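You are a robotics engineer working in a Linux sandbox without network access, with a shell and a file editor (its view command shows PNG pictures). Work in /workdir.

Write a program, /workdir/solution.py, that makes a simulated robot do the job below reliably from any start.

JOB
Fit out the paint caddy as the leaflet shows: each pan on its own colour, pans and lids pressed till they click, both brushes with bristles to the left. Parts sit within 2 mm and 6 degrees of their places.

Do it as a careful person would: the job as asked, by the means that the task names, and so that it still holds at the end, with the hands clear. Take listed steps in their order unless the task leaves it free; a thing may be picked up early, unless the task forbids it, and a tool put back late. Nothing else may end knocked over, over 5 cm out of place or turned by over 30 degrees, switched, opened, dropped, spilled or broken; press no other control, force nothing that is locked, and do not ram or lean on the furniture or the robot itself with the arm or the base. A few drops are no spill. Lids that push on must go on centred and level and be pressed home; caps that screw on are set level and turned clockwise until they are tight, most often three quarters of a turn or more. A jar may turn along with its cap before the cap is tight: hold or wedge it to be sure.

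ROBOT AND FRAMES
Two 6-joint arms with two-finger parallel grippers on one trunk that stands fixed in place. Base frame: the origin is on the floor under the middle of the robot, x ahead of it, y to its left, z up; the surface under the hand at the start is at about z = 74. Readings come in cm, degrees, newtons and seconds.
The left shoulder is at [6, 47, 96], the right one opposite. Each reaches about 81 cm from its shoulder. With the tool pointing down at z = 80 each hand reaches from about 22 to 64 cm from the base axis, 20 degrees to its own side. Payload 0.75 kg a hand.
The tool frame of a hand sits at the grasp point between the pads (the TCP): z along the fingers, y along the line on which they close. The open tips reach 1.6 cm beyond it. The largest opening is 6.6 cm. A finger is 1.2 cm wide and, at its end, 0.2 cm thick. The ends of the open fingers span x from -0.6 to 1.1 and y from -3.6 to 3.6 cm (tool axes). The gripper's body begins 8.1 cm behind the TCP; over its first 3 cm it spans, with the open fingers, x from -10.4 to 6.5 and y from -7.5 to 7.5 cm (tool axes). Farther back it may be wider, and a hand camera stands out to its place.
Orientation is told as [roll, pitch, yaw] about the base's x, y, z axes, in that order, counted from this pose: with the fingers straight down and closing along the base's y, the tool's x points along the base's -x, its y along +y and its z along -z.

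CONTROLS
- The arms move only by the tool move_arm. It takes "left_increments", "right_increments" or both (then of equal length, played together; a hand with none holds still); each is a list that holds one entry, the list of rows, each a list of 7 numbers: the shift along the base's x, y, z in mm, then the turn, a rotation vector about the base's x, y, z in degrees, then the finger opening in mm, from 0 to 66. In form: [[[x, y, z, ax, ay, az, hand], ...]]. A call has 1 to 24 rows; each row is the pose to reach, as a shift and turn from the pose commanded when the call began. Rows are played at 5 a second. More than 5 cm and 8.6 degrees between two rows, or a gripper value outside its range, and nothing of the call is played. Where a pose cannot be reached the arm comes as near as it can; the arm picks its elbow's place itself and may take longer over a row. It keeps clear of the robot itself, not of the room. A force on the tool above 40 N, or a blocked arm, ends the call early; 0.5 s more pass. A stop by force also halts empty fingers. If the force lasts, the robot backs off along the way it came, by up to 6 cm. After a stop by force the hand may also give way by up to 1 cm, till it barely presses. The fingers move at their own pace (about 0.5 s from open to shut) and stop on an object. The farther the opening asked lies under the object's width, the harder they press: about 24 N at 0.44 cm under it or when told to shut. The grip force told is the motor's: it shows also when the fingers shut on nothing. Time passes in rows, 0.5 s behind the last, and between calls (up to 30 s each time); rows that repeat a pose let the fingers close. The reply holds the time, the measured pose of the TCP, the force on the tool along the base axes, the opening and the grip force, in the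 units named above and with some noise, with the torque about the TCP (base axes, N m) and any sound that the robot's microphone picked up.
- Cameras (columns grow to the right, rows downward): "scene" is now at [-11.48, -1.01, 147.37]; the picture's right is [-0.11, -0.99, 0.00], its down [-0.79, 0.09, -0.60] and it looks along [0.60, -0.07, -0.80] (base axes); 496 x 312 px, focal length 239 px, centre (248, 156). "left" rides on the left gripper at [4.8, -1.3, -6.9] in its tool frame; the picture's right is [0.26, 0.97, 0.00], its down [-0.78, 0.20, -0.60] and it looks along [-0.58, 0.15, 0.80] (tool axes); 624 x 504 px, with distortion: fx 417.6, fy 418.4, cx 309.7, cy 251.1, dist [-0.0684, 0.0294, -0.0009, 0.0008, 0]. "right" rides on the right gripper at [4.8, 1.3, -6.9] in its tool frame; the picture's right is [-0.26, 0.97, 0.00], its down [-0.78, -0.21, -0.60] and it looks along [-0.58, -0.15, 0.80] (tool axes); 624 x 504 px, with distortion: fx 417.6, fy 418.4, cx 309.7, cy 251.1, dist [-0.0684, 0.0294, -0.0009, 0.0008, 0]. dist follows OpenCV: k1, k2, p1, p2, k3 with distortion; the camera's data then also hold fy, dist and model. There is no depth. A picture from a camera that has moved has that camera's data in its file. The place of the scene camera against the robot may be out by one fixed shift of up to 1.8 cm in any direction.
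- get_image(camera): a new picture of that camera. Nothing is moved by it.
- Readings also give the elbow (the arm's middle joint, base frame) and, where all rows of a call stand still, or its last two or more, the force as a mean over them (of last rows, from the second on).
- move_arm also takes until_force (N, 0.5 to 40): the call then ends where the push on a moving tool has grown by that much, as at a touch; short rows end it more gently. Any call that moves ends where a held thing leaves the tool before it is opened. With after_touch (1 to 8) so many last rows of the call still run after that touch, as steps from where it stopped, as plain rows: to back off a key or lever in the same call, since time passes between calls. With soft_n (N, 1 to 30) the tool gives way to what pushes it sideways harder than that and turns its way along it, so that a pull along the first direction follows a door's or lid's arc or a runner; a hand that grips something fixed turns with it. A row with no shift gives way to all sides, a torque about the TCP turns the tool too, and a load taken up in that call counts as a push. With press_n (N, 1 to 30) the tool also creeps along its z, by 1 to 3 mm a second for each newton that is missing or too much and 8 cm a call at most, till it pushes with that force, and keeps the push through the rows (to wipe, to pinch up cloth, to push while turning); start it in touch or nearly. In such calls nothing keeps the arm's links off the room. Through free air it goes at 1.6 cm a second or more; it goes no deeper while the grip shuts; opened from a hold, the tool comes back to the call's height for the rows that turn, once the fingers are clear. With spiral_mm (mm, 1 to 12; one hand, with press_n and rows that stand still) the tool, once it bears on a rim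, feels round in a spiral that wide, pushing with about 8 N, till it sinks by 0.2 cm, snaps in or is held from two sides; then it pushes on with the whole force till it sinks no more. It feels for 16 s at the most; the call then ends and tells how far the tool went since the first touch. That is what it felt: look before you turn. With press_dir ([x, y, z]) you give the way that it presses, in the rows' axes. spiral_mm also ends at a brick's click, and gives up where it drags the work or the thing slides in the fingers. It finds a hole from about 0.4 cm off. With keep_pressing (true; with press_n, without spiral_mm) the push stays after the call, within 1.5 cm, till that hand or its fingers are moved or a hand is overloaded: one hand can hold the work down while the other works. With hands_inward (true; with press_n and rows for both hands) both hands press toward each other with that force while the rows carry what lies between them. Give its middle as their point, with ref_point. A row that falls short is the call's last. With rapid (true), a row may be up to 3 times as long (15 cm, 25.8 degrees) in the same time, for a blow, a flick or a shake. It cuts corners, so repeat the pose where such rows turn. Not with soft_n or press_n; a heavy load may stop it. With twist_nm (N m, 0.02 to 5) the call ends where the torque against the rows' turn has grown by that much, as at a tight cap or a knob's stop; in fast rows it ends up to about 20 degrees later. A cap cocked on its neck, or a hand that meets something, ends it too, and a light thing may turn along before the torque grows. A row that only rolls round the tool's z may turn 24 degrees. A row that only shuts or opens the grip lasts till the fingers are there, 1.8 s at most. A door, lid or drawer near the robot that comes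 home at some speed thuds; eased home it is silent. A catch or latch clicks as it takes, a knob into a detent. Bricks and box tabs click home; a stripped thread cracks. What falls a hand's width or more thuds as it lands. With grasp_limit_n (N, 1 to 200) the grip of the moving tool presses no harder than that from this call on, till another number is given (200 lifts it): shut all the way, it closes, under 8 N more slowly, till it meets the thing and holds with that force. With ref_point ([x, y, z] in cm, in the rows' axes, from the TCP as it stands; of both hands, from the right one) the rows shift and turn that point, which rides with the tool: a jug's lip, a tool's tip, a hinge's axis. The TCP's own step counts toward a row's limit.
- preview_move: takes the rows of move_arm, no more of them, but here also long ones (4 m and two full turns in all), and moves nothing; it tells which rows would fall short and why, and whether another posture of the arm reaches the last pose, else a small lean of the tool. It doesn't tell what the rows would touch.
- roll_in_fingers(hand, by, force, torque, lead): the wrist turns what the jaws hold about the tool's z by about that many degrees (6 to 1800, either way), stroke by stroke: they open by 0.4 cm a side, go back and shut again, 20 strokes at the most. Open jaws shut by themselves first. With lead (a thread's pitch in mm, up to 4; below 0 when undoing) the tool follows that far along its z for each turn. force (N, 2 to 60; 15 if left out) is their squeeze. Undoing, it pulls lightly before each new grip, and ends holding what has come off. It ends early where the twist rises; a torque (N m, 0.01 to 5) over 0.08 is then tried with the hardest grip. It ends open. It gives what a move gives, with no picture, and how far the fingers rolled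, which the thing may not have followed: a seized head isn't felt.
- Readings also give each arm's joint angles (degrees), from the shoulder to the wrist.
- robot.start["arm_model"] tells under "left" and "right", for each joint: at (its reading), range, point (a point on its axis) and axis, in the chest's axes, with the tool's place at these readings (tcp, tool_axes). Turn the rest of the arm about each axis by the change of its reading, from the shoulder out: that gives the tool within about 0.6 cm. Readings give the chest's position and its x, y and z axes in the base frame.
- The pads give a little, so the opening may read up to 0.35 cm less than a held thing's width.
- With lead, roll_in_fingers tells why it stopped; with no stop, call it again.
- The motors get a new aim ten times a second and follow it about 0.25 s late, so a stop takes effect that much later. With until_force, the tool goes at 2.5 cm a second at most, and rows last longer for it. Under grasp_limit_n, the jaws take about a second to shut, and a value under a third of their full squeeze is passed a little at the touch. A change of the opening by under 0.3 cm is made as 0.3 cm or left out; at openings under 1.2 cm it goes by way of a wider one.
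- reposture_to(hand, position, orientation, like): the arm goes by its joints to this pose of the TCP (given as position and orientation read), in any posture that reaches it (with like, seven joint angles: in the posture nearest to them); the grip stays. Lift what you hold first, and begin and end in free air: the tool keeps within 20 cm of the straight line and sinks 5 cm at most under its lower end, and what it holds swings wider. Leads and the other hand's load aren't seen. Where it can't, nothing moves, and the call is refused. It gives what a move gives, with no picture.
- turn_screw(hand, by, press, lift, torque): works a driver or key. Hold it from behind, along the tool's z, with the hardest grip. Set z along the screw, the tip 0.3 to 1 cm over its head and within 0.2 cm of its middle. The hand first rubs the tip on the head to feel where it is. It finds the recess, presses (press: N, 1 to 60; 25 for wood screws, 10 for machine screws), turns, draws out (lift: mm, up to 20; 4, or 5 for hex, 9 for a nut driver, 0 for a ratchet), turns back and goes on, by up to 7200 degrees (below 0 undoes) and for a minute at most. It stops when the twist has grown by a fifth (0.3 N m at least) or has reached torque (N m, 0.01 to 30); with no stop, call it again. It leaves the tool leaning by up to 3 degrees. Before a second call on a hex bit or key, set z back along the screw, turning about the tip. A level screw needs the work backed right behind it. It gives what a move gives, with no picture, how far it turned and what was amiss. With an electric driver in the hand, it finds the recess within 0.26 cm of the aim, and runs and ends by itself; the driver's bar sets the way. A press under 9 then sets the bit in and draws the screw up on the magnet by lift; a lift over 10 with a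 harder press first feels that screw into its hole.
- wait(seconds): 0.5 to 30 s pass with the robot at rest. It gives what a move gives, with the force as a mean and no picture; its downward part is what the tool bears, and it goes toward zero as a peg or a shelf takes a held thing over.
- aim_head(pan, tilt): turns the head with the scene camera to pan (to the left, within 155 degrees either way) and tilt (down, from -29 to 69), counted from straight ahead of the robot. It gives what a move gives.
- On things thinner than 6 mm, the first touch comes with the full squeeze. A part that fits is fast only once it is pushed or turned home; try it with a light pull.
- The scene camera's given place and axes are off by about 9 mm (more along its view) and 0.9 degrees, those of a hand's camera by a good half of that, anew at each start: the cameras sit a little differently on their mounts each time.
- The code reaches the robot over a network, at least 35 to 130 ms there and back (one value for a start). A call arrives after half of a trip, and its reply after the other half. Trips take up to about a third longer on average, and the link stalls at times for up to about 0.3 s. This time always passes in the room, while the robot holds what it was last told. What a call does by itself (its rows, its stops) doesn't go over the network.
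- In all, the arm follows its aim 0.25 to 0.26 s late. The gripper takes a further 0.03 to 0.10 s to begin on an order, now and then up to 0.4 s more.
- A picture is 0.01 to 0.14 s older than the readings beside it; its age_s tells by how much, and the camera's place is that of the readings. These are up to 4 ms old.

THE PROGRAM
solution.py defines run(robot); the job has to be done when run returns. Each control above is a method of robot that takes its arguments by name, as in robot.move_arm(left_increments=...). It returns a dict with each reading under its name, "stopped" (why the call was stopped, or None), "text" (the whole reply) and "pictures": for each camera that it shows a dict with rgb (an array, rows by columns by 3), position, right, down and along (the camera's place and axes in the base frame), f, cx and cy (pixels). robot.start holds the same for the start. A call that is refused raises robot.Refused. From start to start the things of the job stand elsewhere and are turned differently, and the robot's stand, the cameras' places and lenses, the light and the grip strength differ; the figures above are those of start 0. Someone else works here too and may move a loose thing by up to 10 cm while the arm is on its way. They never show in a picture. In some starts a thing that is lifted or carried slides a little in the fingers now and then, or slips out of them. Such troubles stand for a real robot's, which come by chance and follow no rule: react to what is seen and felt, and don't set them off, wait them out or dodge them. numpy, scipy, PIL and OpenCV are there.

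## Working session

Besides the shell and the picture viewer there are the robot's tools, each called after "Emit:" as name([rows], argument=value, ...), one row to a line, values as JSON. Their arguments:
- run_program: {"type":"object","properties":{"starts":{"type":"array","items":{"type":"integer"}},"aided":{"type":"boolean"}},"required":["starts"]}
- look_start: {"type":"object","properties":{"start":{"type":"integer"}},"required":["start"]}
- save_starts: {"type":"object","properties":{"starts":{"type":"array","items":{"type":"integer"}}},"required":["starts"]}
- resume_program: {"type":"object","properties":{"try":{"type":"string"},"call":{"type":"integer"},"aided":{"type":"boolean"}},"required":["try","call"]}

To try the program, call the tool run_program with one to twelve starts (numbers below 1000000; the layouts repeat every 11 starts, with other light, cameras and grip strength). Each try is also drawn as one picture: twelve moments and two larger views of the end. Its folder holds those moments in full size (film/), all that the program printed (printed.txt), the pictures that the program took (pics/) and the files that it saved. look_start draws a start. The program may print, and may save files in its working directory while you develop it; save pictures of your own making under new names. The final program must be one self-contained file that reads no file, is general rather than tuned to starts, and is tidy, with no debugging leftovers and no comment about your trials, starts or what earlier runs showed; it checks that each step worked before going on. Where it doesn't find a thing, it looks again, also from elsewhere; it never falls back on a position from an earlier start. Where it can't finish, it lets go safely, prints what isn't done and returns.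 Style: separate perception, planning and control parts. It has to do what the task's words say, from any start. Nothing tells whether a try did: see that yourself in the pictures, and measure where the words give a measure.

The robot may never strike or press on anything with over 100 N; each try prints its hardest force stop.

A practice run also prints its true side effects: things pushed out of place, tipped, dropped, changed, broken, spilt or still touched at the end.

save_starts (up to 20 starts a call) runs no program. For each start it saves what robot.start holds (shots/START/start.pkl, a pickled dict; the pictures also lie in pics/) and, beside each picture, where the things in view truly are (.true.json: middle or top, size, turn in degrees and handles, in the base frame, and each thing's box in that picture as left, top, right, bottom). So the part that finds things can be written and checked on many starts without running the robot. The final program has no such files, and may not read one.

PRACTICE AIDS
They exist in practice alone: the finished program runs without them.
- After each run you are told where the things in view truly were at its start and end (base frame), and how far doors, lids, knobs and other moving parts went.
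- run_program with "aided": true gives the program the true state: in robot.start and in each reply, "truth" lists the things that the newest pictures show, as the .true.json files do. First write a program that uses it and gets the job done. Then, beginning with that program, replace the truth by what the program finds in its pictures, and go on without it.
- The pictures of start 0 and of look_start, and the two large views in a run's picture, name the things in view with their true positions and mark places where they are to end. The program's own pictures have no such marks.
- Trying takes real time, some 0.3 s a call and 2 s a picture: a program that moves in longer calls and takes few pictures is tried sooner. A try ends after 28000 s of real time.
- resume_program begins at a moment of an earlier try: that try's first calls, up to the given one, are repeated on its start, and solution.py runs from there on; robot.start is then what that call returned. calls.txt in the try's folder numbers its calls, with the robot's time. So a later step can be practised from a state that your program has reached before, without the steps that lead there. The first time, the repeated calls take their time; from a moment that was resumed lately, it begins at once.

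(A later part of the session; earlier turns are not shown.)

```bash
cd /workdir && cat src/e_parts.py src/f_arm.py
```

```text
# ======================================================================================
# Perception: the loose parts
# ======================================================================================

CELL = 0.125
PLAN_Z = TABLE_Z + PAN_HEIGHT
ON_TABLE = [1.0, 1.0, 0.04, 0.02, 0.02, 20]
SIGHT_RANGE = 60.0
LEAST_SHARE = {"cup": 0.5, "dish": 0.52, "white": 0.6, "brush": 0.55}


@dataclass(eq=False)
class Part:
    """A loose part: a pan's colour or another kind, its pose, how well it fitted and from how far it was seen."""
    kind: str
    pose: np.ndarray
    share: float = 1.0
    distance: float = 0.0

    @property
    def place(self):
        return self.pose[:3, 3]

    def overlaps(self, other):
        return np.linalg.norm((self.place - other.place)[:2]) < sum(1.9 if p.kind in ROUND else 1.0 for p in (self, other))


class Plan:
    """A part of a picture, redrawn as if seen from straight above, with the strength of its edges in 18 directions."""
    PAD = 28

    def __init__(self, view, low, high):
        self.view, self.low = view, np.asarray(low, float) - self.PAD * CELL
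        count = ((np.asarray(high) - low) / CELL).astype(int) + 2 * self.PAD + 1
        points = self.points(np.stack(np.meshgrid(*map(np.arange, count), indexing="ij"), -1))
        pixels = view.project(points)
        nearest = np.linalg.norm(points - view.eye, axis=2).min()
        blurred = cv2.GaussianBlur(view.rgb, (0, 0), max(0.6, 0.45 * CELL * view.focal[0] / nearest))
        self.tones = np.log(view.sample(blurred, pixels) + DARK_LEVEL)
        self.clear = cv2.erode(view.shows(pixels).astype(np.uint8), np.ones((3, 3))) > 0
        dx, dy = (cv2.Sobel(self.tones, -1, *order) / 4 for order in ((0, 1), (1, 0)))
        xx, xy, yy = ((a * b).sum(2) for a, b in ((dx, dx), (dx, dy), (dy, dy)))
        sizes = [np.sqrt(np.abs(c * c * xx + 2 * c * s * xy + s * s * yy))
                 for c, s, _ in heading(np.arange(18) * 10.0).astype(np.float32)]
        rises = [np.maximum(sizes[k] - 1.5 * sizes[k - 9], 0) * self.clear for k in range(18)]
        self.edges = [rise / (rise + 0.04) for rise in rises]

    def points(self, cells):
        cells = np.asarray(cells, float)
        return np.concatenate([self.low + CELL * cells, np.full(cells.shape[:-1] + (1,), PLAN_Z)], -1)

    def at_height(self, cells, z):
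        eye = self.view.eye
        return eye + (self.points(cells) - eye) * (eye[2] - z) / (eye[2] - PLAN_Z)

    def match(self, outline, z):
        """For each cell, how well the edges of a level outline at height z show with its middle there."""
        scale = (self.view.eye[2] - PLAN_Z) / (self.view.eye[2] - z)
        cells = np.clip((outline.points[:, :2] * scale / CELL).round().astype(int), -self.PAD, self.PAD) + self.PAD
        ways = (np.degrees(np.arctan2(outline.across[:, 1], outline.across[:, 0])) / 10).round().astype(int) % 18
        rows, columns = np.array(self.clear.shape) - 2 * self.PAD
        score = np.zeros((rows, columns), np.float32)
        for (i, j), way in zip(cells, ways):
            score += self.edges[way][i:i + rows, j:j + columns]
        return np.pad(score / len(cells), self.PAD)


def peaks_of(score, least, apart):
    size = 2 * int(apart / CELL) + 1
    cells = np.argwhere((score >= cv2.dilate(score, np.ones((size, size)))) & (score > least))
    return cells[np.argsort(-score[tuple(cells.T)])]


def tone_at(view, points):
    """The middling tone at those of the points that show, or None if few do."""
    pixels = view.project(points)
    pixels = pixels[view.shows(pixels)]
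    if len(pixels) < 0.5 * len(points):
        return None
    return np.median(np.log(view.sample(view.smooth, pixels) + DARK_LEVEL), axis=0)


def colour_miss(seen, name):
    """How far a tone lies from what a colour looks like in shade, in light or with a sheen on it."""
    colour = np.array(PALETTE[name], float)
    shaded = colour * SHADOW ** np.linspace(0, 1.5, 7)[:, None]
    shiny = (colour ** 2.2 + np.linspace(0, 0.48, 7)[:, None] ** 2.2 * np.array(PALETTE["white"]) ** 2.2) ** (1 / 2.2)
    miss = seen - np.log(np.r_[shaded, shiny] + DARK_LEVEL)
    return np.min(np.linalg.norm(chroma(miss), axis=1) + 0.5 * np.maximum(np.abs(miss.mean(1)) - 0.08, 0))


def paint_colour(view, pan):
    """The colour of the paint in a pan at this pose, if it shows plainly."""
    seen = tone_at(view, carry(pan, grid((0, 0), PAINT * 0.7, PAN_HEIGHT, (4, 6))))
    if seen is None:
        return None
    miss, colour = min((colour_miss(seen, colour), colour) for colour in COLOURS)
    return colour if miss < 0.28 else None


def table_share(view, points):
    """The share of the points, among those that show, that look like the table top in light or shade."""
    pixels = view.project(points)
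    pixels = pixels[view.shows(pixels)]
    if len(pixels) < 5:
        return 0.0
    red, green, blue = np.log(view.sample(view.smooth, pixels) + DARK_LEVEL).T - tone("table")[:, None]
    warmth = red - blue
    return np.mean((warmth > -0.04) & (warmth < 0.1 - 0.5 * np.minimum(green, -0.1))
                   & (np.abs(green - 0.6 * red - 0.4 * blue) < 0.06))


def pan_guesses(plan):
    top = rectangle_edges((0, 0), (PAN + PAINT) / 2, 0, "rim", None, 0.3, 0.25)
    scores = np.array([plan.match(top.moved(flat_pose(0, 0, 0, yaw)), PLAN_Z) for yaw in range(0, 180, 10)])
    for i, j in peaks_of(scores.max(0), 0.52, 0.7):
        guess = flat_pose(*plan.points((i, j))[:2], TABLE_Z, 10 * scores[:, i, j].argmax())
        colour = paint_colour(plan.view, guess)
        if colour and (colour != "white" or scores[:, i, j].max() > 0.68):
            yield colour, guess


def round_guesses(plan):
    for kind, (radius, height, bore) in ROUND.items():
        rim = joined([circle_edges((0, 0), r, 0, kind, None, 36) for r in (radius, bore) if r])
        for cell in peaks_of(plan.match(rim, TABLE_Z + height), 0.48, 0.6):
            guess = flat_pose(*plan.at_height(cell, TABLE_Z + height)[:2], TABLE_Z, 0)
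            seen = tone_at(plan.view, carry(guess, grid((0, 0), (1.1, 1.1), height, (5, 5))))
            if seen is not None and (likeness(seen, tone("lid")) > 0.1 if kind == "lid" else np.linalg.norm(chroma(seen)) < 0.25):
                yield kind, guess


def redness(tones):
    red, green, blue = np.moveaxis(tones, -1, 0)
    return red - green - np.maximum(green - blue, 0)


def brush_guesses(plan):
    _, labels, boxes, _ = cv2.connectedComponentsWithStats(((redness(plan.tones) > 0.4) & plan.clear).astype(np.uint8))
    for label in np.flatnonzero(boxes[1:, 4] * CELL ** 2 > 3) + 1:
        points = plan.at_height(np.argwhere(labels == label), RACK_Z)
        middle = points.mean(0)
        axis, side, _ = np.linalg.svd(points - middle, full_matrices=False)[2]
        if not 4 < np.ptp(points @ axis) < 12 or np.std(points @ side) > 0.55:
            continue
        for way in (axis, -axis):
            place = middle + way * (((points - middle) @ way).max() - FERRULE[0])
            guess = flat_pose(*place, np.degrees(np.arctan2(way[1], way[0])))
            steel, hair = (tone_at(plan.view, carry(guess, grid((x, 0), (0.4, 0.15), 0.1, (5, 3)))) for x in (4.4, 6.2))
            if steel is not None and hair is not None and hair[0] - hair[2] > max(0.35, steel[0] - steel[2] + 0.25):
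                yield "brush", guess


def fit_part(view, kind, guess):
    """The part at about this pose, if its edges show there and the table shows round it."""
    place = guess[:3, 3]
    ring = place + np.concatenate([heading(np.arange(24) * 15.0) * r for r in ((8, 9) if kind == "brush" else (3.3, 4.0))])
    if table_share(view, ring + UP) < 0.5:
        return None
    distance = np.linalg.norm(view.eye - place)
    reach = int(np.clip((240 if kind == "brush" else 85) / distance, 3, 14))
    onward = unit((place - view.eye) * (1, 1, 0))
    fit = best_fit(view, part_shape(kind), [shifted(guess, onward * d) for d in (0, 0.2, -0.2, 0.4)], ON_TABLE,
                   (reach, (reach + 2) // 2, 3, 2))
    return Part(kind, fit.pose, fit.share, distance) if fit.share > LEAST_SHARE.get(kind, 0.7) else None


def find_parts(view, caddy, around=None, within=SIGHT_RANGE):
    """The parts that the view shows standing on the table or lying on the rack, near the point given or anywhere."""
    points = table_points(*WORK_AREA, 1.5)
    near = np.linalg.norm((points - (view.eye if around is None else around))[:, :2], axis=1) < within
    points = points[near & in_sight(view, points)]
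    if not len(points):
        return []
    plan = Plan(view, points[:, :2].min(0) - 1, points[:, :2].max(0) + 1)
    found = [fit_part(view, kind, guess) for kind, guess in (*pan_guesses(plan), *round_guesses(plan), *brush_guesses(plan))
             if off_caddy(caddy, guess[:3, 3]) > 0 and in_sight(view, guess[None, :3, 3])[0]]
    parts = []
    for part in sorted(filter(None, found), key=lambda part: -part.share):
        if not any(part.overlaps(other) for other in parts):
            parts.append(part)
    return parts


def fit_held(view, kind, held, buried):
    """The pose, in the tool's frame, of the part that the fingers hold about there."""
    own = (view if kind == "brush" else view.unmasked()).seen_from(inverse(view.tool) @ view.pose)
    middle = body_of(kind).mean(0)
    starts = [held] + [shifted(held, (x, 0, z)) for x, z in ((0.2, 0), (-0.2, 0), (0, 0.25), (0, -0.25), (0.45, 0), (-0.45, 0))]
    starts += [held @ pose(middle, turn([0, angle, 0])) @ pose(-middle) for angle in (10, -10, 20, -20)]
    prior = [0.02, 0.3, 0.03, 0.1, 0.5, 0.3] if kind == "brush" else [0.4, 0.3, 0.3, 1, 8, 1]
    return best_fit(own, part_shape(kind, None, buried), starts, prior, (12, 8, 5, 3, 2), held, 0.8)


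def fit_placed(view, caddy, place):
    """The pose, from its place on, of the part that sits about there."""
    own = view.seen_from(inverse(caddy @ place.pose) @ view.pose)
    starts = [np.eye(4)] + [pose((*way[:2], z)) for z in (0, 0.4) for way in 0.3 * heading(np.arange(4) * 90.0)]
    return best_fit(own, part_shape(place.kind, None, place.buried), starts, [0.4, 0.4, 0.3, 3, 3, 3], (10, 7, 5, 3, 2), np.eye(4), 0.8)


def off_caddy(caddy, points):
    """How far the points lie outside the board's outline."""
    return np.linalg.norm(np.maximum(np.abs(carry(inverse(caddy), points)[..., :2]) - BOARD, 0), axis=-1)


def in_sight(view, points):
    """Which points lie in the picture, near and steeply enough to tell what stands there."""
    sight = view.eye - points
    distance = np.linalg.norm(sight, axis=1)
    return (distance < SIGHT_RANGE) & (sight[:, 2] > 0.55 * distance) & view.shows(view.project(points))


# ======================================================================================
# Control: the arms
# ======================================================================================

JOINTS = [0, 1, 3, 4, 5, 6]
BASE, SHOULDER, ELBOW, SWIVEL, PITCH, ROLL = range(6)
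PLAY = np.array([0.1, 0.73, 0.35, 0.07, 0.12, 0.1])     # how far friction lets each joint trail its command
STIFFNESS = np.array([2.4, 2.4, 2.4, 1.1, 1.1, 1.1])    # N m for a degree
UNBORNE = (4.0, (-0.7, 0, -13.0), 0.47)                 # the hand's weight that sags, where it acts; the upper arm's sag
MARGINS = np.array([5, 1, 5, 8, 5, 8])                  # kept to the joints' ends
WRIST_TO_TOOL = 20.0
ROWS_PER_CALL = 24
WIDE_OPEN = 6.6


class Trouble(Exception):
    """A step could not be done."""


def downward(pushes):
    return np.outer(pushes, (0, 0, -1, 0, 0, 0))


class Chain:
    """An arm's six joints: from their angles to the tool's pose and back."""

    def __init__(self, start, side):
        model = start["arm_model"][side]
        chest = pose(start["chest position"], np.array(start["chest axes"]).T)
        self.zero = np.array(model["at"])[JOINTS]
        self.limits = np.array(model["range"])[JOINTS]
        self.points = carry(chest, np.array(model["point"])[JOINTS])
        self.axes = unit(np.array(model["axis"])[JOINTS] @ chest[:3, :3].T)
        self.tool = chest @ pose(model["tcp"], np.array(model["tool_axes"]).T)
        self.tool[:3, :3] = Rotation.from_matrix(self.tool[:3, :3]).as_matrix()
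        self.shoulder = self.points[1]

    def links(self, angles):
        turns = turn(self.axes * (angles - self.zero)[:, None])
        links = [np.eye(4)]
        for rotation, point in zip(turns, self.points):
            links.append(links[-1] @ pose(point - rotation @ point, rotation))
        return np.array(links)

    def forward(self, angles):
        return self.links(angles)[-1] @ self.tool

    def motion(self, angles, point=(0, 0, 0)):
        """The tool's pose, and the shift of a point of it and its turn for a degree of each joint."""
        links = self.links(angles)
        tool = links[-1] @ self.tool
        axes = np.einsum("nij,nj->ni", links[:-1, :3, :3], self.axes)
        points = np.einsum("nij,nj->ni", links[:-1, :3, :3], self.points) + links[:-1, :3, 3]
        return tool, np.c_[np.cross(axes, carry(tool, point) - points) * np.pi / 180, axes].T

    def flex(self, angles, force, torque=(0, 0, 0), point=(0, 0, 0)):
        """How far the commands must lie beyond the joints for a point of the tool to push like this."""
        jacobian = self.motion(angles, point)[1]
        return (jacobian[:3].T @ force * 1.8 / np.pi + jacobian[3:].T @ torque) / STIFFNESS

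    def sag(self, angles):
        weight, point, upper_arm = UNBORNE
        sag = self.flex(angles, -weight * UP, point=point)
        sag[SHOULDER] += upper_arm * np.sin(np.radians(angles[SHOULDER]))
        return sag

    def solve(self, goal, seed):
        """The angles nearest to the seed that give this pose, or None."""
        angles = np.array(seed, float)
        for _ in range(50):
            tool, jacobian = self.motion(angles)
            miss = gap(tool, goal)
            if np.abs(miss).max() < 1e-4:
                return angles
            step = np.linalg.solve(jacobian.T @ jacobian + 1e-5 * np.eye(6), jacobian.T @ miss)
            angles += step * min(1.0, 25 / np.abs(step).max())
        return None

    def posture(self, goal):
        """The angles, elbow up and clear of the joints' ends, for a pose with the fingers pointing downward."""
        wrist = goal[:3, 3] - WRIST_TO_TOOL * goal[:3, 2] - self.shoulder
        if not 18 < np.linalg.norm(wrist) < 59.9:
            return None
        bearing = np.degrees(np.arctan2(wrist[1], wrist[0]))
        way = np.sign(self.axes[0, 2])
        roll = wrapped(bearing - yaw_of(goal[:3, :3] @ TOOL_DOWN))
        angles = self.solve(goal, [way * bearing, 30, 80, 0, 70, way * roll])
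        if angles is None:
            return None
        angles = wrapped(angles)
        inside = (angles > self.limits[:, 0] + MARGINS) & (angles < self.limits[:, 1] - MARGINS)
        return angles if inside.all() and angles[ELBOW] > 22 and angles[PITCH] > 8 else None


class Arm:
    """Moves one arm and takes its camera's pictures. Poses are true ones, as far as the arm is calibrated."""

    def __init__(self, robot, side):
        self.robot, self.side = robot, side
        self.chain = Chain(robot.start, side)
        self.take_reading(robot.start)
        self.command = self.read_angles - self.chain.sag(self.read_angles)
        self.offsets = np.zeros(6)      # true angles less those read
        self.way = np.zeros(6)          # the way each joint last went
        self.opening = WIDE_OPEN
        self.sounds = ""
        picture = robot.start["pictures"][side]
        self.white = table_colour(picture["rgb"])
        self.read_mount = inverse(self.chain.forward(self.read_angles)) @ camera_pose(picture)
        self.mount = self.read_mount
        self.finger_margin = 22

    def take_reading(self, reply):
        self.reply = reply
        rotation = Rotation.from_euler("xyz", reply[self.side + "_orientation"], degrees=True).as_matrix() @ TOOL_DOWN
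        rough = np.array(reply[self.side + "_joint angles"])[JOINTS]
        exact = self.chain.solve(pose(reply[self.side + "_position"], rotation), rough)
        self.read_angles = rough if exact is None else exact
        self.width = reply[self.side + "_grip_width"]

    @property
    def angles(self):
        return self.read_angles + self.offsets

    @property
    def pose(self):
        return self.chain.forward(self.angles)

    def reaches(self, goal):
        return self.chain.posture(goal) is not None

    def look(self):
        picture = self.robot.get_image(camera=self.side)["pictures"][self.side]
        view = View(picture, self.white)
        angles = self.chain.solve(view.pose @ inverse(self.read_mount), self.read_angles)
        view.read_angles = self.read_angles if angles is None else angles
        view.tool = self.chain.forward(view.read_angles + self.offsets)
        view.pose = view.tool @ self.mount
        for hull in finger_hulls(self.width):
            view.blank(carry(view.tool, hull), self.finger_margin)
        return view

    def play(self, commands):
        """Sends these joint commands as the rows of one call."""
        origin = self.chain.forward(self.command)
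        steps = [gap(origin, self.chain.forward(command)) for command in commands]
        rows = [[float(v) for v in (*step[:3] * 10, *step[3:], self.opening * 10)] for step in steps]
        self.take_reading(self.robot.move_arm(**{self.side + "_increments": [rows]}))
        self.command = commands[-1]
        self.sounds += self.reply["text"]
        if self.reply["stopped"] or "out of reach" in self.reply["text"]:
            self.command = self.read_angles - self.chain.sag(self.read_angles)
        if self.reply["stopped"]:
            raise Trouble(f"the {self.side} arm was {self.reply['stopped']}")

    def follow(self, path, opening=None, loads=None, point=(0, 0, 0)):
        """Goes through these joint angles; the loads are the force and torque that a point of the tool is to put on its work.

        Each command leads its joint by the play that friction takes up, and by what the joint gives under the load.
        """
        self.opening = self.opening if opening is None else opening
        commands, anchor = [], self.angles
        for angles, load in zip(path, np.zeros((len(path), 6)) if loads is None else loads):
            turned = np.abs(angles - anchor) > 0.2 * PLAY
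            self.way = np.where(turned, np.sign(angles - anchor), self.way)
            anchor = np.where(turned, angles, anchor)
            give = self.chain.flex(angles, load[:3], load[3:], point)
            if load[2]:
                self.way = np.where((np.abs(give) > 2 * PLAY) | (np.arange(6) == SHOULDER), np.sign(give), self.way)
            commands.append(angles - self.offsets - self.chain.sag(angles) + self.way * PLAY + give)
        commands = self.in_steps(commands)
        for part in np.array_split(commands, int(np.ceil(len(commands) / ROWS_PER_CALL))):
            self.play(part)

    def in_steps(self, commands):
        """The commands, with more put between those that lie farther apart than a row may."""
        out = [self.command]
        for command in commands:
            step = gap(self.chain.forward(out[-1]), self.chain.forward(command))
            size = max(np.linalg.norm(step[:3]) / 4.8, np.linalg.norm(step[3:]) / 8.3)
            out += list(np.linspace(out[-1], command, 2 if size < 1 else int(1.3 * size) + 2)[1:])
        return np.array(out[1:])

    def path_to(self, goal, angles, stride):
        """Joint angles along a straight line to the goal, eased at both ends, with the tool turning as its joints allow."""
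        start, last = self.chain.forward(angles), self.chain.posture(goal)
        if last is None:
            raise Trouble(f"the {self.side} arm cannot reach {goal[:3, 3].round(1)}")
        tools = [self.chain.forward(a) for a in np.linspace(angles, last, 7)]
        turning = max(np.linalg.norm(gap(a, b)[3:]) for a, b in zip(tools, tools[1:])) * 6
        rows = max(np.linalg.norm(gap(start, goal)[:3]) / stride, turning / 7.5, np.abs(last - angles)[:3].max() / 7)
        steps = np.r_[0.5, np.ones(int(rows)), 0.5] if rows > 0.5 else np.ones(1)
        path = []
        for share in np.cumsum(steps) / steps.sum():
            plain = angles + (last - angles) * share
            tool = self.chain.forward(plain)
            line = start[:3, 3] + (goal[:3, 3] - start[:3, 3]) * share
            outward = np.linalg.norm((line - self.chain.shoulder)[:2]) > 24
            exact = self.chain.solve(pose(line if outward else np.r_[tool[:2, 3], line[2]], tool[:3, :3]), plain)
            path.append(plain if exact is None or np.abs(exact - plain).max() > 60 else exact)
        return path

    def path_through(self, goals, stride=4.2):
        path = [self.angles]
        for goal in goals:
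            path += self.path_to(goal, path[-1], stride)
        return path[1:]

    def move(self, *goals, stride=4.2, opening=None):
        """Goes through free air along straight lines, so many cm in each row."""
        path = self.path_through(goals, stride)
        self.follow(path + path[-1:], opening)
        if np.linalg.norm(gap(self.pose, goals[-1]) / (1, 1, 1, 4, 4, 4)) > 3:
            raise Trouble(f"the {self.side} arm did not get to {goals[-1][:3, 3].round(1)}")
        self.learn(path[-1])

    def learn(self, aim, share=0.6):
        """Rows count from the pose last commanded, which is not told: what a free move misses by shows where that lies."""
        self.command = self.command + share * (self.angles - aim)

    def settle(self, goal, within):
        """Corrects what a move has left."""
        for _ in range(3):
            if np.linalg.norm(gap(self.pose, goal)[:3]) > within:
                self.move(goal)

    def glide(self, goals, point, pushes=None):
        """Small steps that bring a point of the tool to where the goals have it, and the tool to their yaw.

        The elbow rests and the shoulder alone sets the height, so that a light push on the work lasts through them.
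        """
        joints = [BASE, SHOULDER, PITCH, ROLL]
        tool, jacobian = self.chain.motion(self.angles, point)
        path = np.tile(self.angles, (len(goals), 1))
        for angles, goal in zip(path, goals):
            miss = np.r_[carry(goal, point) - carry(tool, point), gap(tool, goal)[5]]
            angles[joints] += np.linalg.solve(jacobian[[0, 1, 2, 5]][:, joints], miss)
        self.way[[ELBOW, SWIVEL]] = 0
        self.follow(path, None, None if pushes is None else downward(pushes), point)
        if pushes is None:
            self.learn(path[-1], 0.5)

    def set_opening(self, opening):
        self.opening = opening
        self.play([self.command])
```

```bash
cd /workdir && cat src/g_views.py src/h_plan.py
```

```text
# ======================================================================================
# Planning: where to look from
# ======================================================================================

VIEW_Z = 84.0
OPEN_HAND = hand_points(WIDE_OPEN)
BETWEEN_TIPS = np.array([0.4, 0.0, 1.6])
WORK_AREA = np.array([(18.0, -62.0), (77.0, 64.0)])


def bearing_from(arm, point):
    return np.degrees(np.arctan2(*(np.asarray(point)[:2] - arm.chain.shoulder[:2])[::-1]))


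def parking_pose(arm):
    return hand_pose(arm.chain.shoulder + (25, 0.1 * arm.chain.shoulder[1], 4), 0)


def view_pose(arm, target, distance, swing=0.0, lean=(0, 0)):
    """The tool's pose for seeing the target between the fingertips.

    Swing turns the tool from the way out from its shoulder; lean tips the fingers to the left and outward.
    """
    bearing = bearing_from(arm, target)
    tool = hand_pose((0, 0, 0), bearing + swing, turn([0, 0, bearing]) @ [lean[0], -lean[1], 0])
    eye = arm.mount[:3, 3]
    return shifted(tool, target - carry(tool, eye + distance * unit(BETWEEN_TIPS - eye)))


def in_free_air(arm, world, tool):
    """Whether the hand keeps above the things, off the robot's platform and short of the leaflet."""
    return (tool[2, 3] >= VIEW_Z and 23 <= tool[0, 3] <= 62 and arm.reaches(tool)
            and world.off_fixtures(carry(tool, OPEN_HAND)).min() > 3)


def inspection_pose(arm, world, target, distance, rng):
    """A pose that shows the target from about this far, or from farther if it must; a new one each time."""
    for loosening in np.linspace(0, 1, 150):
        tool = view_pose(arm, target, distance + 25 * loosening ** 2, rng.uniform(-60, 60), (0, rng.uniform(-12, 8 + 25 * loosening)))
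        if in_free_air(arm, world, tool):
            return tool
    return None


def calibration_poses(arm, world, count, rng):
    """Poses that show the caddy from postures as unlike each other as may be."""
    poses, features = [], []
    for _ in range(500):
        target = carry(world.caddy, (rng.uniform(-11, 3), rng.uniform(-1, 5), 0))
        tool = view_pose(arm, target, rng.uniform(17, 36), rng.uniform(-125, 125), (rng.uniform(-18, 18), rng.uniform(-12, 32)))
        if len(poses) < 60 and tool[2, 3] < 100 and in_free_air(arm, world, tool):
            poses.append(tool)
            features.append(arm.chain.posture(tool) / [40, 30, 30, 14, 16, 45])
    features = np.array(features)
    chosen = [int(np.abs(features[:, ROLL]).argmin())]
    while len(chosen) < min(count, len(poses)):
        chosen.append(int(np.linalg.norm(features[:, None] - features[chosen], axis=2).min(1).argmax()))
    return [poses[k] for k in sorted(chosen, key=lambda k: features[k, ROLL])]


def well_seen(view, points):
    """Which points of the table a view shows, with room round them, from near and steeply enough."""
    sight = view.eye - points
    distance = np.linalg.norm(sight, axis=1)
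    seen = (distance < 56) & (sight[:, 2] > 0.62 * distance)
    for offset in heading(np.arange(4) * 90.0) * 2.5:
        seen &= view.shows(view.project(points + offset))
    return seen


def survey_poses(arm, world, sample_view, points, rng):
    """A few poses whose pictures together show the points, as far as the arm can show them."""
    poses, cover = [], []
    for _ in range(700):
        target = points[rng.integers(len(points))]
        tool = view_pose(arm, target, rng.uniform(38, 48), rng.normal(0, 50), (0, rng.uniform(-20, 15)))
        if len(poses) < 200 and in_free_air(arm, world, tool):
            poses.append(tool)
            cover.append(well_seen(sample_view.seen_from(tool @ arm.mount), points))
    chosen, unseen = [], np.ones(len(points), bool)
    while poses:
        gains = (np.array(cover) & unseen).sum(1)
        if gains.max() < max(1, 0.006 * len(points)):
            break
        chosen.append(poses[gains.argmax()])
        unseen &= ~cover[gains.argmax()]
    return shortest_tour(arm, chosen)


def shortest_tour(arm, poses):
    left, tour, angles = [(arm.chain.posture(tool), tool) for tool in poses], [], arm.angles
    while left:
        angles, tool = left.pop(int(np.argmin([np.abs((other - angles) * [2, 2, 1, 1, 1, 1]).max() for other, _ in left])))
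        tour.append(tool)
    return tour


def table_points(low, high, spacing=3.0):
    xs, ys = np.meshgrid(np.arange(low[0], high[0] + 0.1, spacing), np.arange(low[1], high[1] + 0.1, spacing))
    return np.c_[xs.ravel(), ys.ravel(), np.full(xs.size, TABLE_Z + 1)]


# ======================================================================================
# Planning: grips, free spots and the caddy's way
# ======================================================================================

TIP = np.array([0.3, 0.0, 1.6])         # the middle between the fingertips
TIP_HEIGHT = {"cup": 1.3, "lid": 0.3}   # above a part's underside; 0.7 for the rest
HOVER = 8.0
LEANS = (0, 8, 15, 21, 26, 30, 34, 38, 41, 44)
HOME = (34.0, 1.5, -90.0)               # where the left arm reaches all slots, and the right one the wells and clips
CADDY_FRICTION = 9.0                    # N
FRICTION_RADIUS = 12.0
PLATFORM = np.array([(-30.0, -70.0, 60.0), (17.0, 70.0, 84.0)])


def box_distance(points, frame, box):
    local = carry(inverse(frame), points)
    return np.linalg.norm(np.maximum(np.maximum(box[0] - local, local - box[1]), 0), axis=-1)


def part_distance(points, part):
    if part.kind == "brush":
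        return box_distance(points, part.pose, np.array([(-7.5, -2.6, -2.0), (7.5, 2.6, 0.6)]))
    if part.kind not in ROUND:
        return box_distance(points, part.pose, body_of(part.kind))
    radius, height, _ = ROUND[part.kind]
    local = points - part.place
    return np.hypot(np.maximum(np.hypot(local[..., 0], local[..., 1]) - radius, 0), np.maximum(local[..., 2] - height, 0))


class World:
    """What the pictures have shown: the caddy, the leaflet, the loose parts and the places that are filled."""

    def __init__(self):
        self.caddy = self.leaflet = None
        self.parts, self.filled = [], []

    def note(self, found):
        for part in found:
            old = [other for other in self.parts if other.overlaps(part)]
            if not any(other.distance < 0.7 * part.distance and np.linalg.norm(other.place - part.place) < 1 for other in old):
                self.parts = [other for other in self.parts if other not in old] + [part]

    def forget(self, part):
        self.parts = [other for other in self.parts if other is not part]

    def off_fixtures(self, points):
        """How far the points lie from the robot's platform and from the leaflet."""
        distance = box_distance(points, np.eye(4), PLATFORM)
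        if self.leaflet is not None:
            width, height, lean = LEAFLET
            sheet = np.array([(0, -width / 2, 0), (height, width / 2, height)])
            distance = np.minimum(distance, box_distance(points, self.leaflet @ pose(rotation=turn([0, lean, 0])), sheet) - 1)
        return distance

    def off_things(self, points, but=()):
        """How far the points lie from all that stands on the table, the caddy left out."""
        middle = points.mean(0)
        span = np.linalg.norm(points - middle, axis=1).max() + 15
        near = [part for part in self.parts if part not in but and np.linalg.norm(part.place - middle) < span]
        return np.min([self.off_fixtures(points)] + [part_distance(points, part) for part in near], axis=0)

    def clearance(self, points, but=()):
        board = np.array([(*-BOARD, -BOARD_THICK), (*BOARD, 0)])
        boxes = [board, np.array([(-9.2, -8.7, 0), (-1.8, -3.6, CLIP_TOP)])] + self.boxes()
        return min(self.off_things(points, but).min(), *(box_distance(points, self.caddy, box).min() for box in boxes))

    def boxes(self):
        """Boxes round the parts that sit in the caddy, in its frame."""
        return [np.sort(carry(place.pose, body_of(place.kind)), axis=0) for place in self.filled]

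    def skyline(self):
        return max([TABLE_Z + ROUND["cup"][1]] + [CADDY_Z + box[1, 2] for box in self.boxes()])


@dataclass
class Grip:
    """A way to take a part: the tool's pose, the part's pose in the tool's frame and its width between the fingers."""
    arm: Arm
    tool: np.ndarray
    held: np.ndarray
    width: float
    cost: float = 0.0
    skew: float = 0.0

    @property
    def opening(self):
        return min(self.width + 1.6, WIDE_OPEN)

    def backed(self, distance):
        return self.tool @ pose((0, 0, -distance))


def leaning(frame, tip, pitch, roll=0.0):
    """The tool with its tips at this point of a frame, facing along its x and leaning forward and to the left."""
    return frame @ pose(tip, turn([roll, 0, 0]) @ turn([0, -pitch, 0]) @ TOOL_DOWN) @ pose(-TIP)


def stretch(arm, tool):
    """How far the wrist lies from the shoulder."""
    return np.linalg.norm(tool[:3, 3] - WRIST_TO_TOOL * tool[:3, 2] - arm.chain.shoulder)


def strain(arm, tool):
    """A cost for a pose that stretches the arm, twists its wrist or turns the hand far from how it is."""
    yaw = yaw_of(tool[:3, :3] @ TOOL_DOWN)
    return (max(stretch(arm, tool) - 55, 0) ** 2 / 8 + (wrapped(yaw - bearing_from(arm, tool[:3, 3])) / 100) ** 4
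            + abs(wrapped(yaw - yaw_of(arm.pose[:3, :3] @ TOOL_DOWN))) / 400)


def standing_grips(arm, part, final):
    """Grips on a part that stands on the table. A final one suits putting it in; the rest only moving it."""
    if part.kind in ROUND:
        ways = [(bearing_from(arm, part.place) + swing, 0, 2 * ROUND[part.kind][0]) for swing in range(-150, 151, 15)]
    else:
        ways = [(yaw_of(part.pose) + 90 * quarter + skew, skew, 2 * PAN[1 - quarter % 2])
                for quarter in range(0, 4, 1 + final) for skew in ((0,) if final else (0, -8, 8, -15, 15, -21, 21))]
    for yaw, skew, width in ways:
        frame = flat_pose(*part.place[:2], TABLE_Z, yaw)
        for pitch in (0,) if final else (*LEANS, -10, -20):
            sine = np.sin(np.radians(pitch))
            tool = leaning(frame, (0.3 * sine, 0, max(TIP_HEIGHT.get(part.kind, 0.7), 0.25 + 0.55 * abs(sine))), pitch)
            turned = flat_pose(0, 0, 0, 0 if part.kind in ROUND or width > 3 else 90)
            yield Grip(arm, tool, inverse(tool) @ frame @ turned, width, (pitch / 20) ** 2 + abs(skew) / 8, abs(skew))


def brush_grips(arm, part):
    frame = flat_pose(*part.place, yaw_of(part.pose))
    for pitch in LEANS[:-3]:
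        for roll in LEANS:
            for side in (1, -1):
                tool = leaning(frame, (-0.2, 0, 0), pitch, side * roll) @ pose((0, 0, 0.7))
                held = inverse(tool) @ frame @ pose(rotation=turn([side * roll, 0, 0]))
                yield Grip(arm, tool, held, 1.1, (pitch / 20) ** 2 + (roll / 22) ** 2)


def best_grip(arms, part, world, final):
    """The easiest grip for which an arm has reach and room, or None."""
    if part.kind == "brush":
        grips = [grip for arm in arms for grip in brush_grips(arm, part)]
    else:
        grips = [grip for arm in arms for grip in standing_grips(arm, part, final)]
    but = [other for other in world.parts if other is part or other.kind == part.kind == "brush"]
    rated = [(grip.cost + strain(grip.arm, grip.tool), k) for k, grip in enumerate(grips) if stretch(grip.arm, grip.tool) < 59.6]
    best = (np.inf, None)
    for cost, k in sorted(rated):
        if cost >= best[0]:
            break
        grip = grips[k]
        points = hand_points(grip.opening)
        room = min(world.clearance(carry(grip.backed(back), points), but) for back in (0, 1.5, 4, HOVER))
        room = min(room, carry(grip.tool, points[points[:, 2] < -3])[:, 2].min() - TABLE_Z - 0.5)
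        cost += 3 * max(1.2 - room, 0) ** 2
        angles = grip.arm.chain.posture(grip.tool) if room > 0.2 else None
        if angles is not None and grip.arm.reaches(grip.backed(HOVER)):
            best = min(best, (cost + max(angles[SHOULDER] - 66, 0) ** 2 / 4, grip), key=lambda item: item[0])
    return best[1]


def route(arm, world, goal, points):
    """Stops on the way to a goal that keep these points of the hand and its load over the things and off the fixtures."""
    ends = [arm.pose, goal]
    rises = [max(world.skyline() + 1.0 - carry(end, points)[:, 2].min(), 0) for end in ends]
    first, last = (shifted(end, rise * UP) for end, rise in zip(ends, rises))
    before, after = [first] * int(rises[0] > 0.3), [last] * int(rises[1] > 0.3) + [goal]
    needed = min(2.0, *(world.off_fixtures(carry(end, points)).min() - 0.2 for end in ends))
    path = arm.path_through(before + after)
    middle = arm.chain.forward(path[len(path) // 2])
    detours = [shifted(middle, shift) for shift in ((-7, 0, 2), (7, 0, 5), (-14, 0, 5), (12, 0, 10))]
    options = []
    for stops in [before + after] + [before + [detour] + after for detour in detours if arm.reaches(detour)]:
        room = min(world.off_fixtures(carry(arm.chain.forward(angles), points)).min() for angles in arm.path_through(stops))
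        if room >= needed:
            return stops
        options.append((room, stops))
    return max(options, key=lambda option: option[0])[1]


def caddy_way(caddy):
    """Poses, a small step apart, that draw the caddy in to where it has room, turn it, and draw it home."""
    start = np.r_[caddy[:2, 3], yaw_of(caddy)]
    end = np.r_[HOME[:2], start[2] + wrapped(HOME[2] - start[2])]
    spread = np.abs(heading(np.linspace(start[2], end[2], 30))[:, :2]) @ BOARD
    pivot = (max(HOME[0], PLATFORM[1, 0] + 2.0 + spread.max()), HOME[1])
    stops = [start, np.r_[pivot, start[2]], np.r_[pivot, end[2]], end]
    steps = [step for a, b in zip(stops, stops[1:])
             for step in np.linspace(a, b, int(np.linalg.norm((b - a) / (1, 1, 3.5))) + 2)[1:]]
    return [flat_pose(x, y, CADDY_Z, yaw) for x, y, yaw in steps]


def is_home(caddy, slack=1.0):
    return np.linalg.norm(caddy[:2, 3] - HOME[:2]) < 1.2 * slack and abs(wrapped(yaw_of(caddy) - HOME[2])) < 4 * slack


def off_way(way, points):
    return np.min([off_caddy(step, points) for step in way], axis=0)


def parts_in_way(world):
    """The loose parts that the caddy would sweep up, or that would lie hard against it at home."""
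    way = caddy_way(world.caddy)
    return [part for part in world.parts if part.kind != "brush"
            and (off_way(way, part.place) < min(3.6, off_caddy(world.caddy, part.place) - 0.3) or off_caddy(way[-1], part.place) < 4.2)]


def free_spot(grip, part, final_arm, world, way):
    """The tool's pose for setting a gripped part down where it has room and the final arm reaches it well, or None."""
    points = table_points((27, -57), (57, 59), 1.5)
    reach = np.linalg.norm((points - final_arm.chain.shoulder)[:, :2], axis=1)
    room = np.minimum(world.off_things(points, [part]), off_way(way, points) - 1)
    cost = np.linalg.norm(points - part.place, axis=1) / 15 + np.maximum(5.5 - room, 0) + np.maximum(reach - 52, 0) / 3
    hand = hand_points(grip.opening)
    for k in np.argsort(np.where((room > 3.8) & (reach > 31) & (reach < 58), cost, np.inf))[:60]:
        if not (room[k] > 3.8 and 31 < reach[k] < 58):
            break
        for swing in (0, -30, 30):
            yaw = bearing_from(grip.arm, points[k]) + swing - yaw_of(grip.tool[:3, :3] @ TOOL_DOWN)
            tool = flat_pose(*points[k, :2], 0, yaw) @ shifted(grip.tool, -part.place * (1, 1, 0))
            if (stretch(grip.arm, tool) < 59 and world.clearance(carry(tool, hand), [part]) > 1
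                    and grip.arm.reaches(tool) and grip.arm.reaches(shifted(tool, 5 * UP))):
                return tool
    return None


def pinches():
    """Tool poses, in the caddy's frame, with the fingertips in two slots that have a third between them; and their cost."""
    for colour in COLOURS[1:5] + COLOURS[7:11]:
        for yaw in (90, -90):
            for pitch in (0, 10, 20, 30):
                depth = RECESS - 0.5 * np.sin(np.radians(pitch))
                yield leaning(flat_pose(*SLOTS[colour], 0, yaw), (0, 0, -depth), pitch), pitch / 10 + np.linalg.norm(SLOTS[colour]) / 2


def drag_path(arm, world, pinch, way):
    """The arm's joint angles for as much of the way as it can follow with this pinch."""
    path, hand = [], hand_points(6.0)
    for step in way:
        angles = arm.chain.posture(step @ pinch) if stretch(arm, step @ pinch) < 59.2 else None
        if angles is None or (path and np.abs(angles - path[-1]).max() > 30) or world.off_things(carry(step @ pinch, hand)).min() < 0.5:
            break
        path.append(angles)
    return path


def best_drag(arms, world):
    """The arm and the pinch that take the caddy farthest along its way in one go."""
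    way = [world.caddy] + caddy_way(world.caddy)
    rated = []
    for arm in arms:
        for pinch, cost in pinches():
            steps = next((k for k, step in enumerate(way) if stretch(arm, step @ pinch) > 59.2), len(way))
            rated.append((cost - steps, steps, arm, pinch))
    best = (np.inf, None)
    for bound, most, arm, pinch in sorted(rated, key=lambda item: item[0]):
        if bound >= best[0]:
            break
        path = drag_path(arm, world, pinch, way)
        if len(path) > 2 and arm.reaches(world.caddy @ pinch @ pose((0, 0, -HOVER))):
            cost = bound + most - len(path) + max(abs(path[-1][ROLL]) - 120, 0) / 15
            best = min(best, (cost, (arm, pinch)), key=lambda item: item[0])
    return best[1]


def drag_loads(way, count):
    """The force and torque that friction on the table asks for at each step of the way."""
    steps = np.array([gap(a, b) for a, b in zip(way, way[1:count])])
    slides = unit(np.c_[steps[:, :2], np.radians(steps[:, 5]) * FRICTION_RADIUS]) * CADDY_FRICTION
    loads = np.zeros((count, 6))
    loads[1:, [0, 1, 5]] = slides * (1, 1, FRICTION_RADIUS / 100)
    return loads
```

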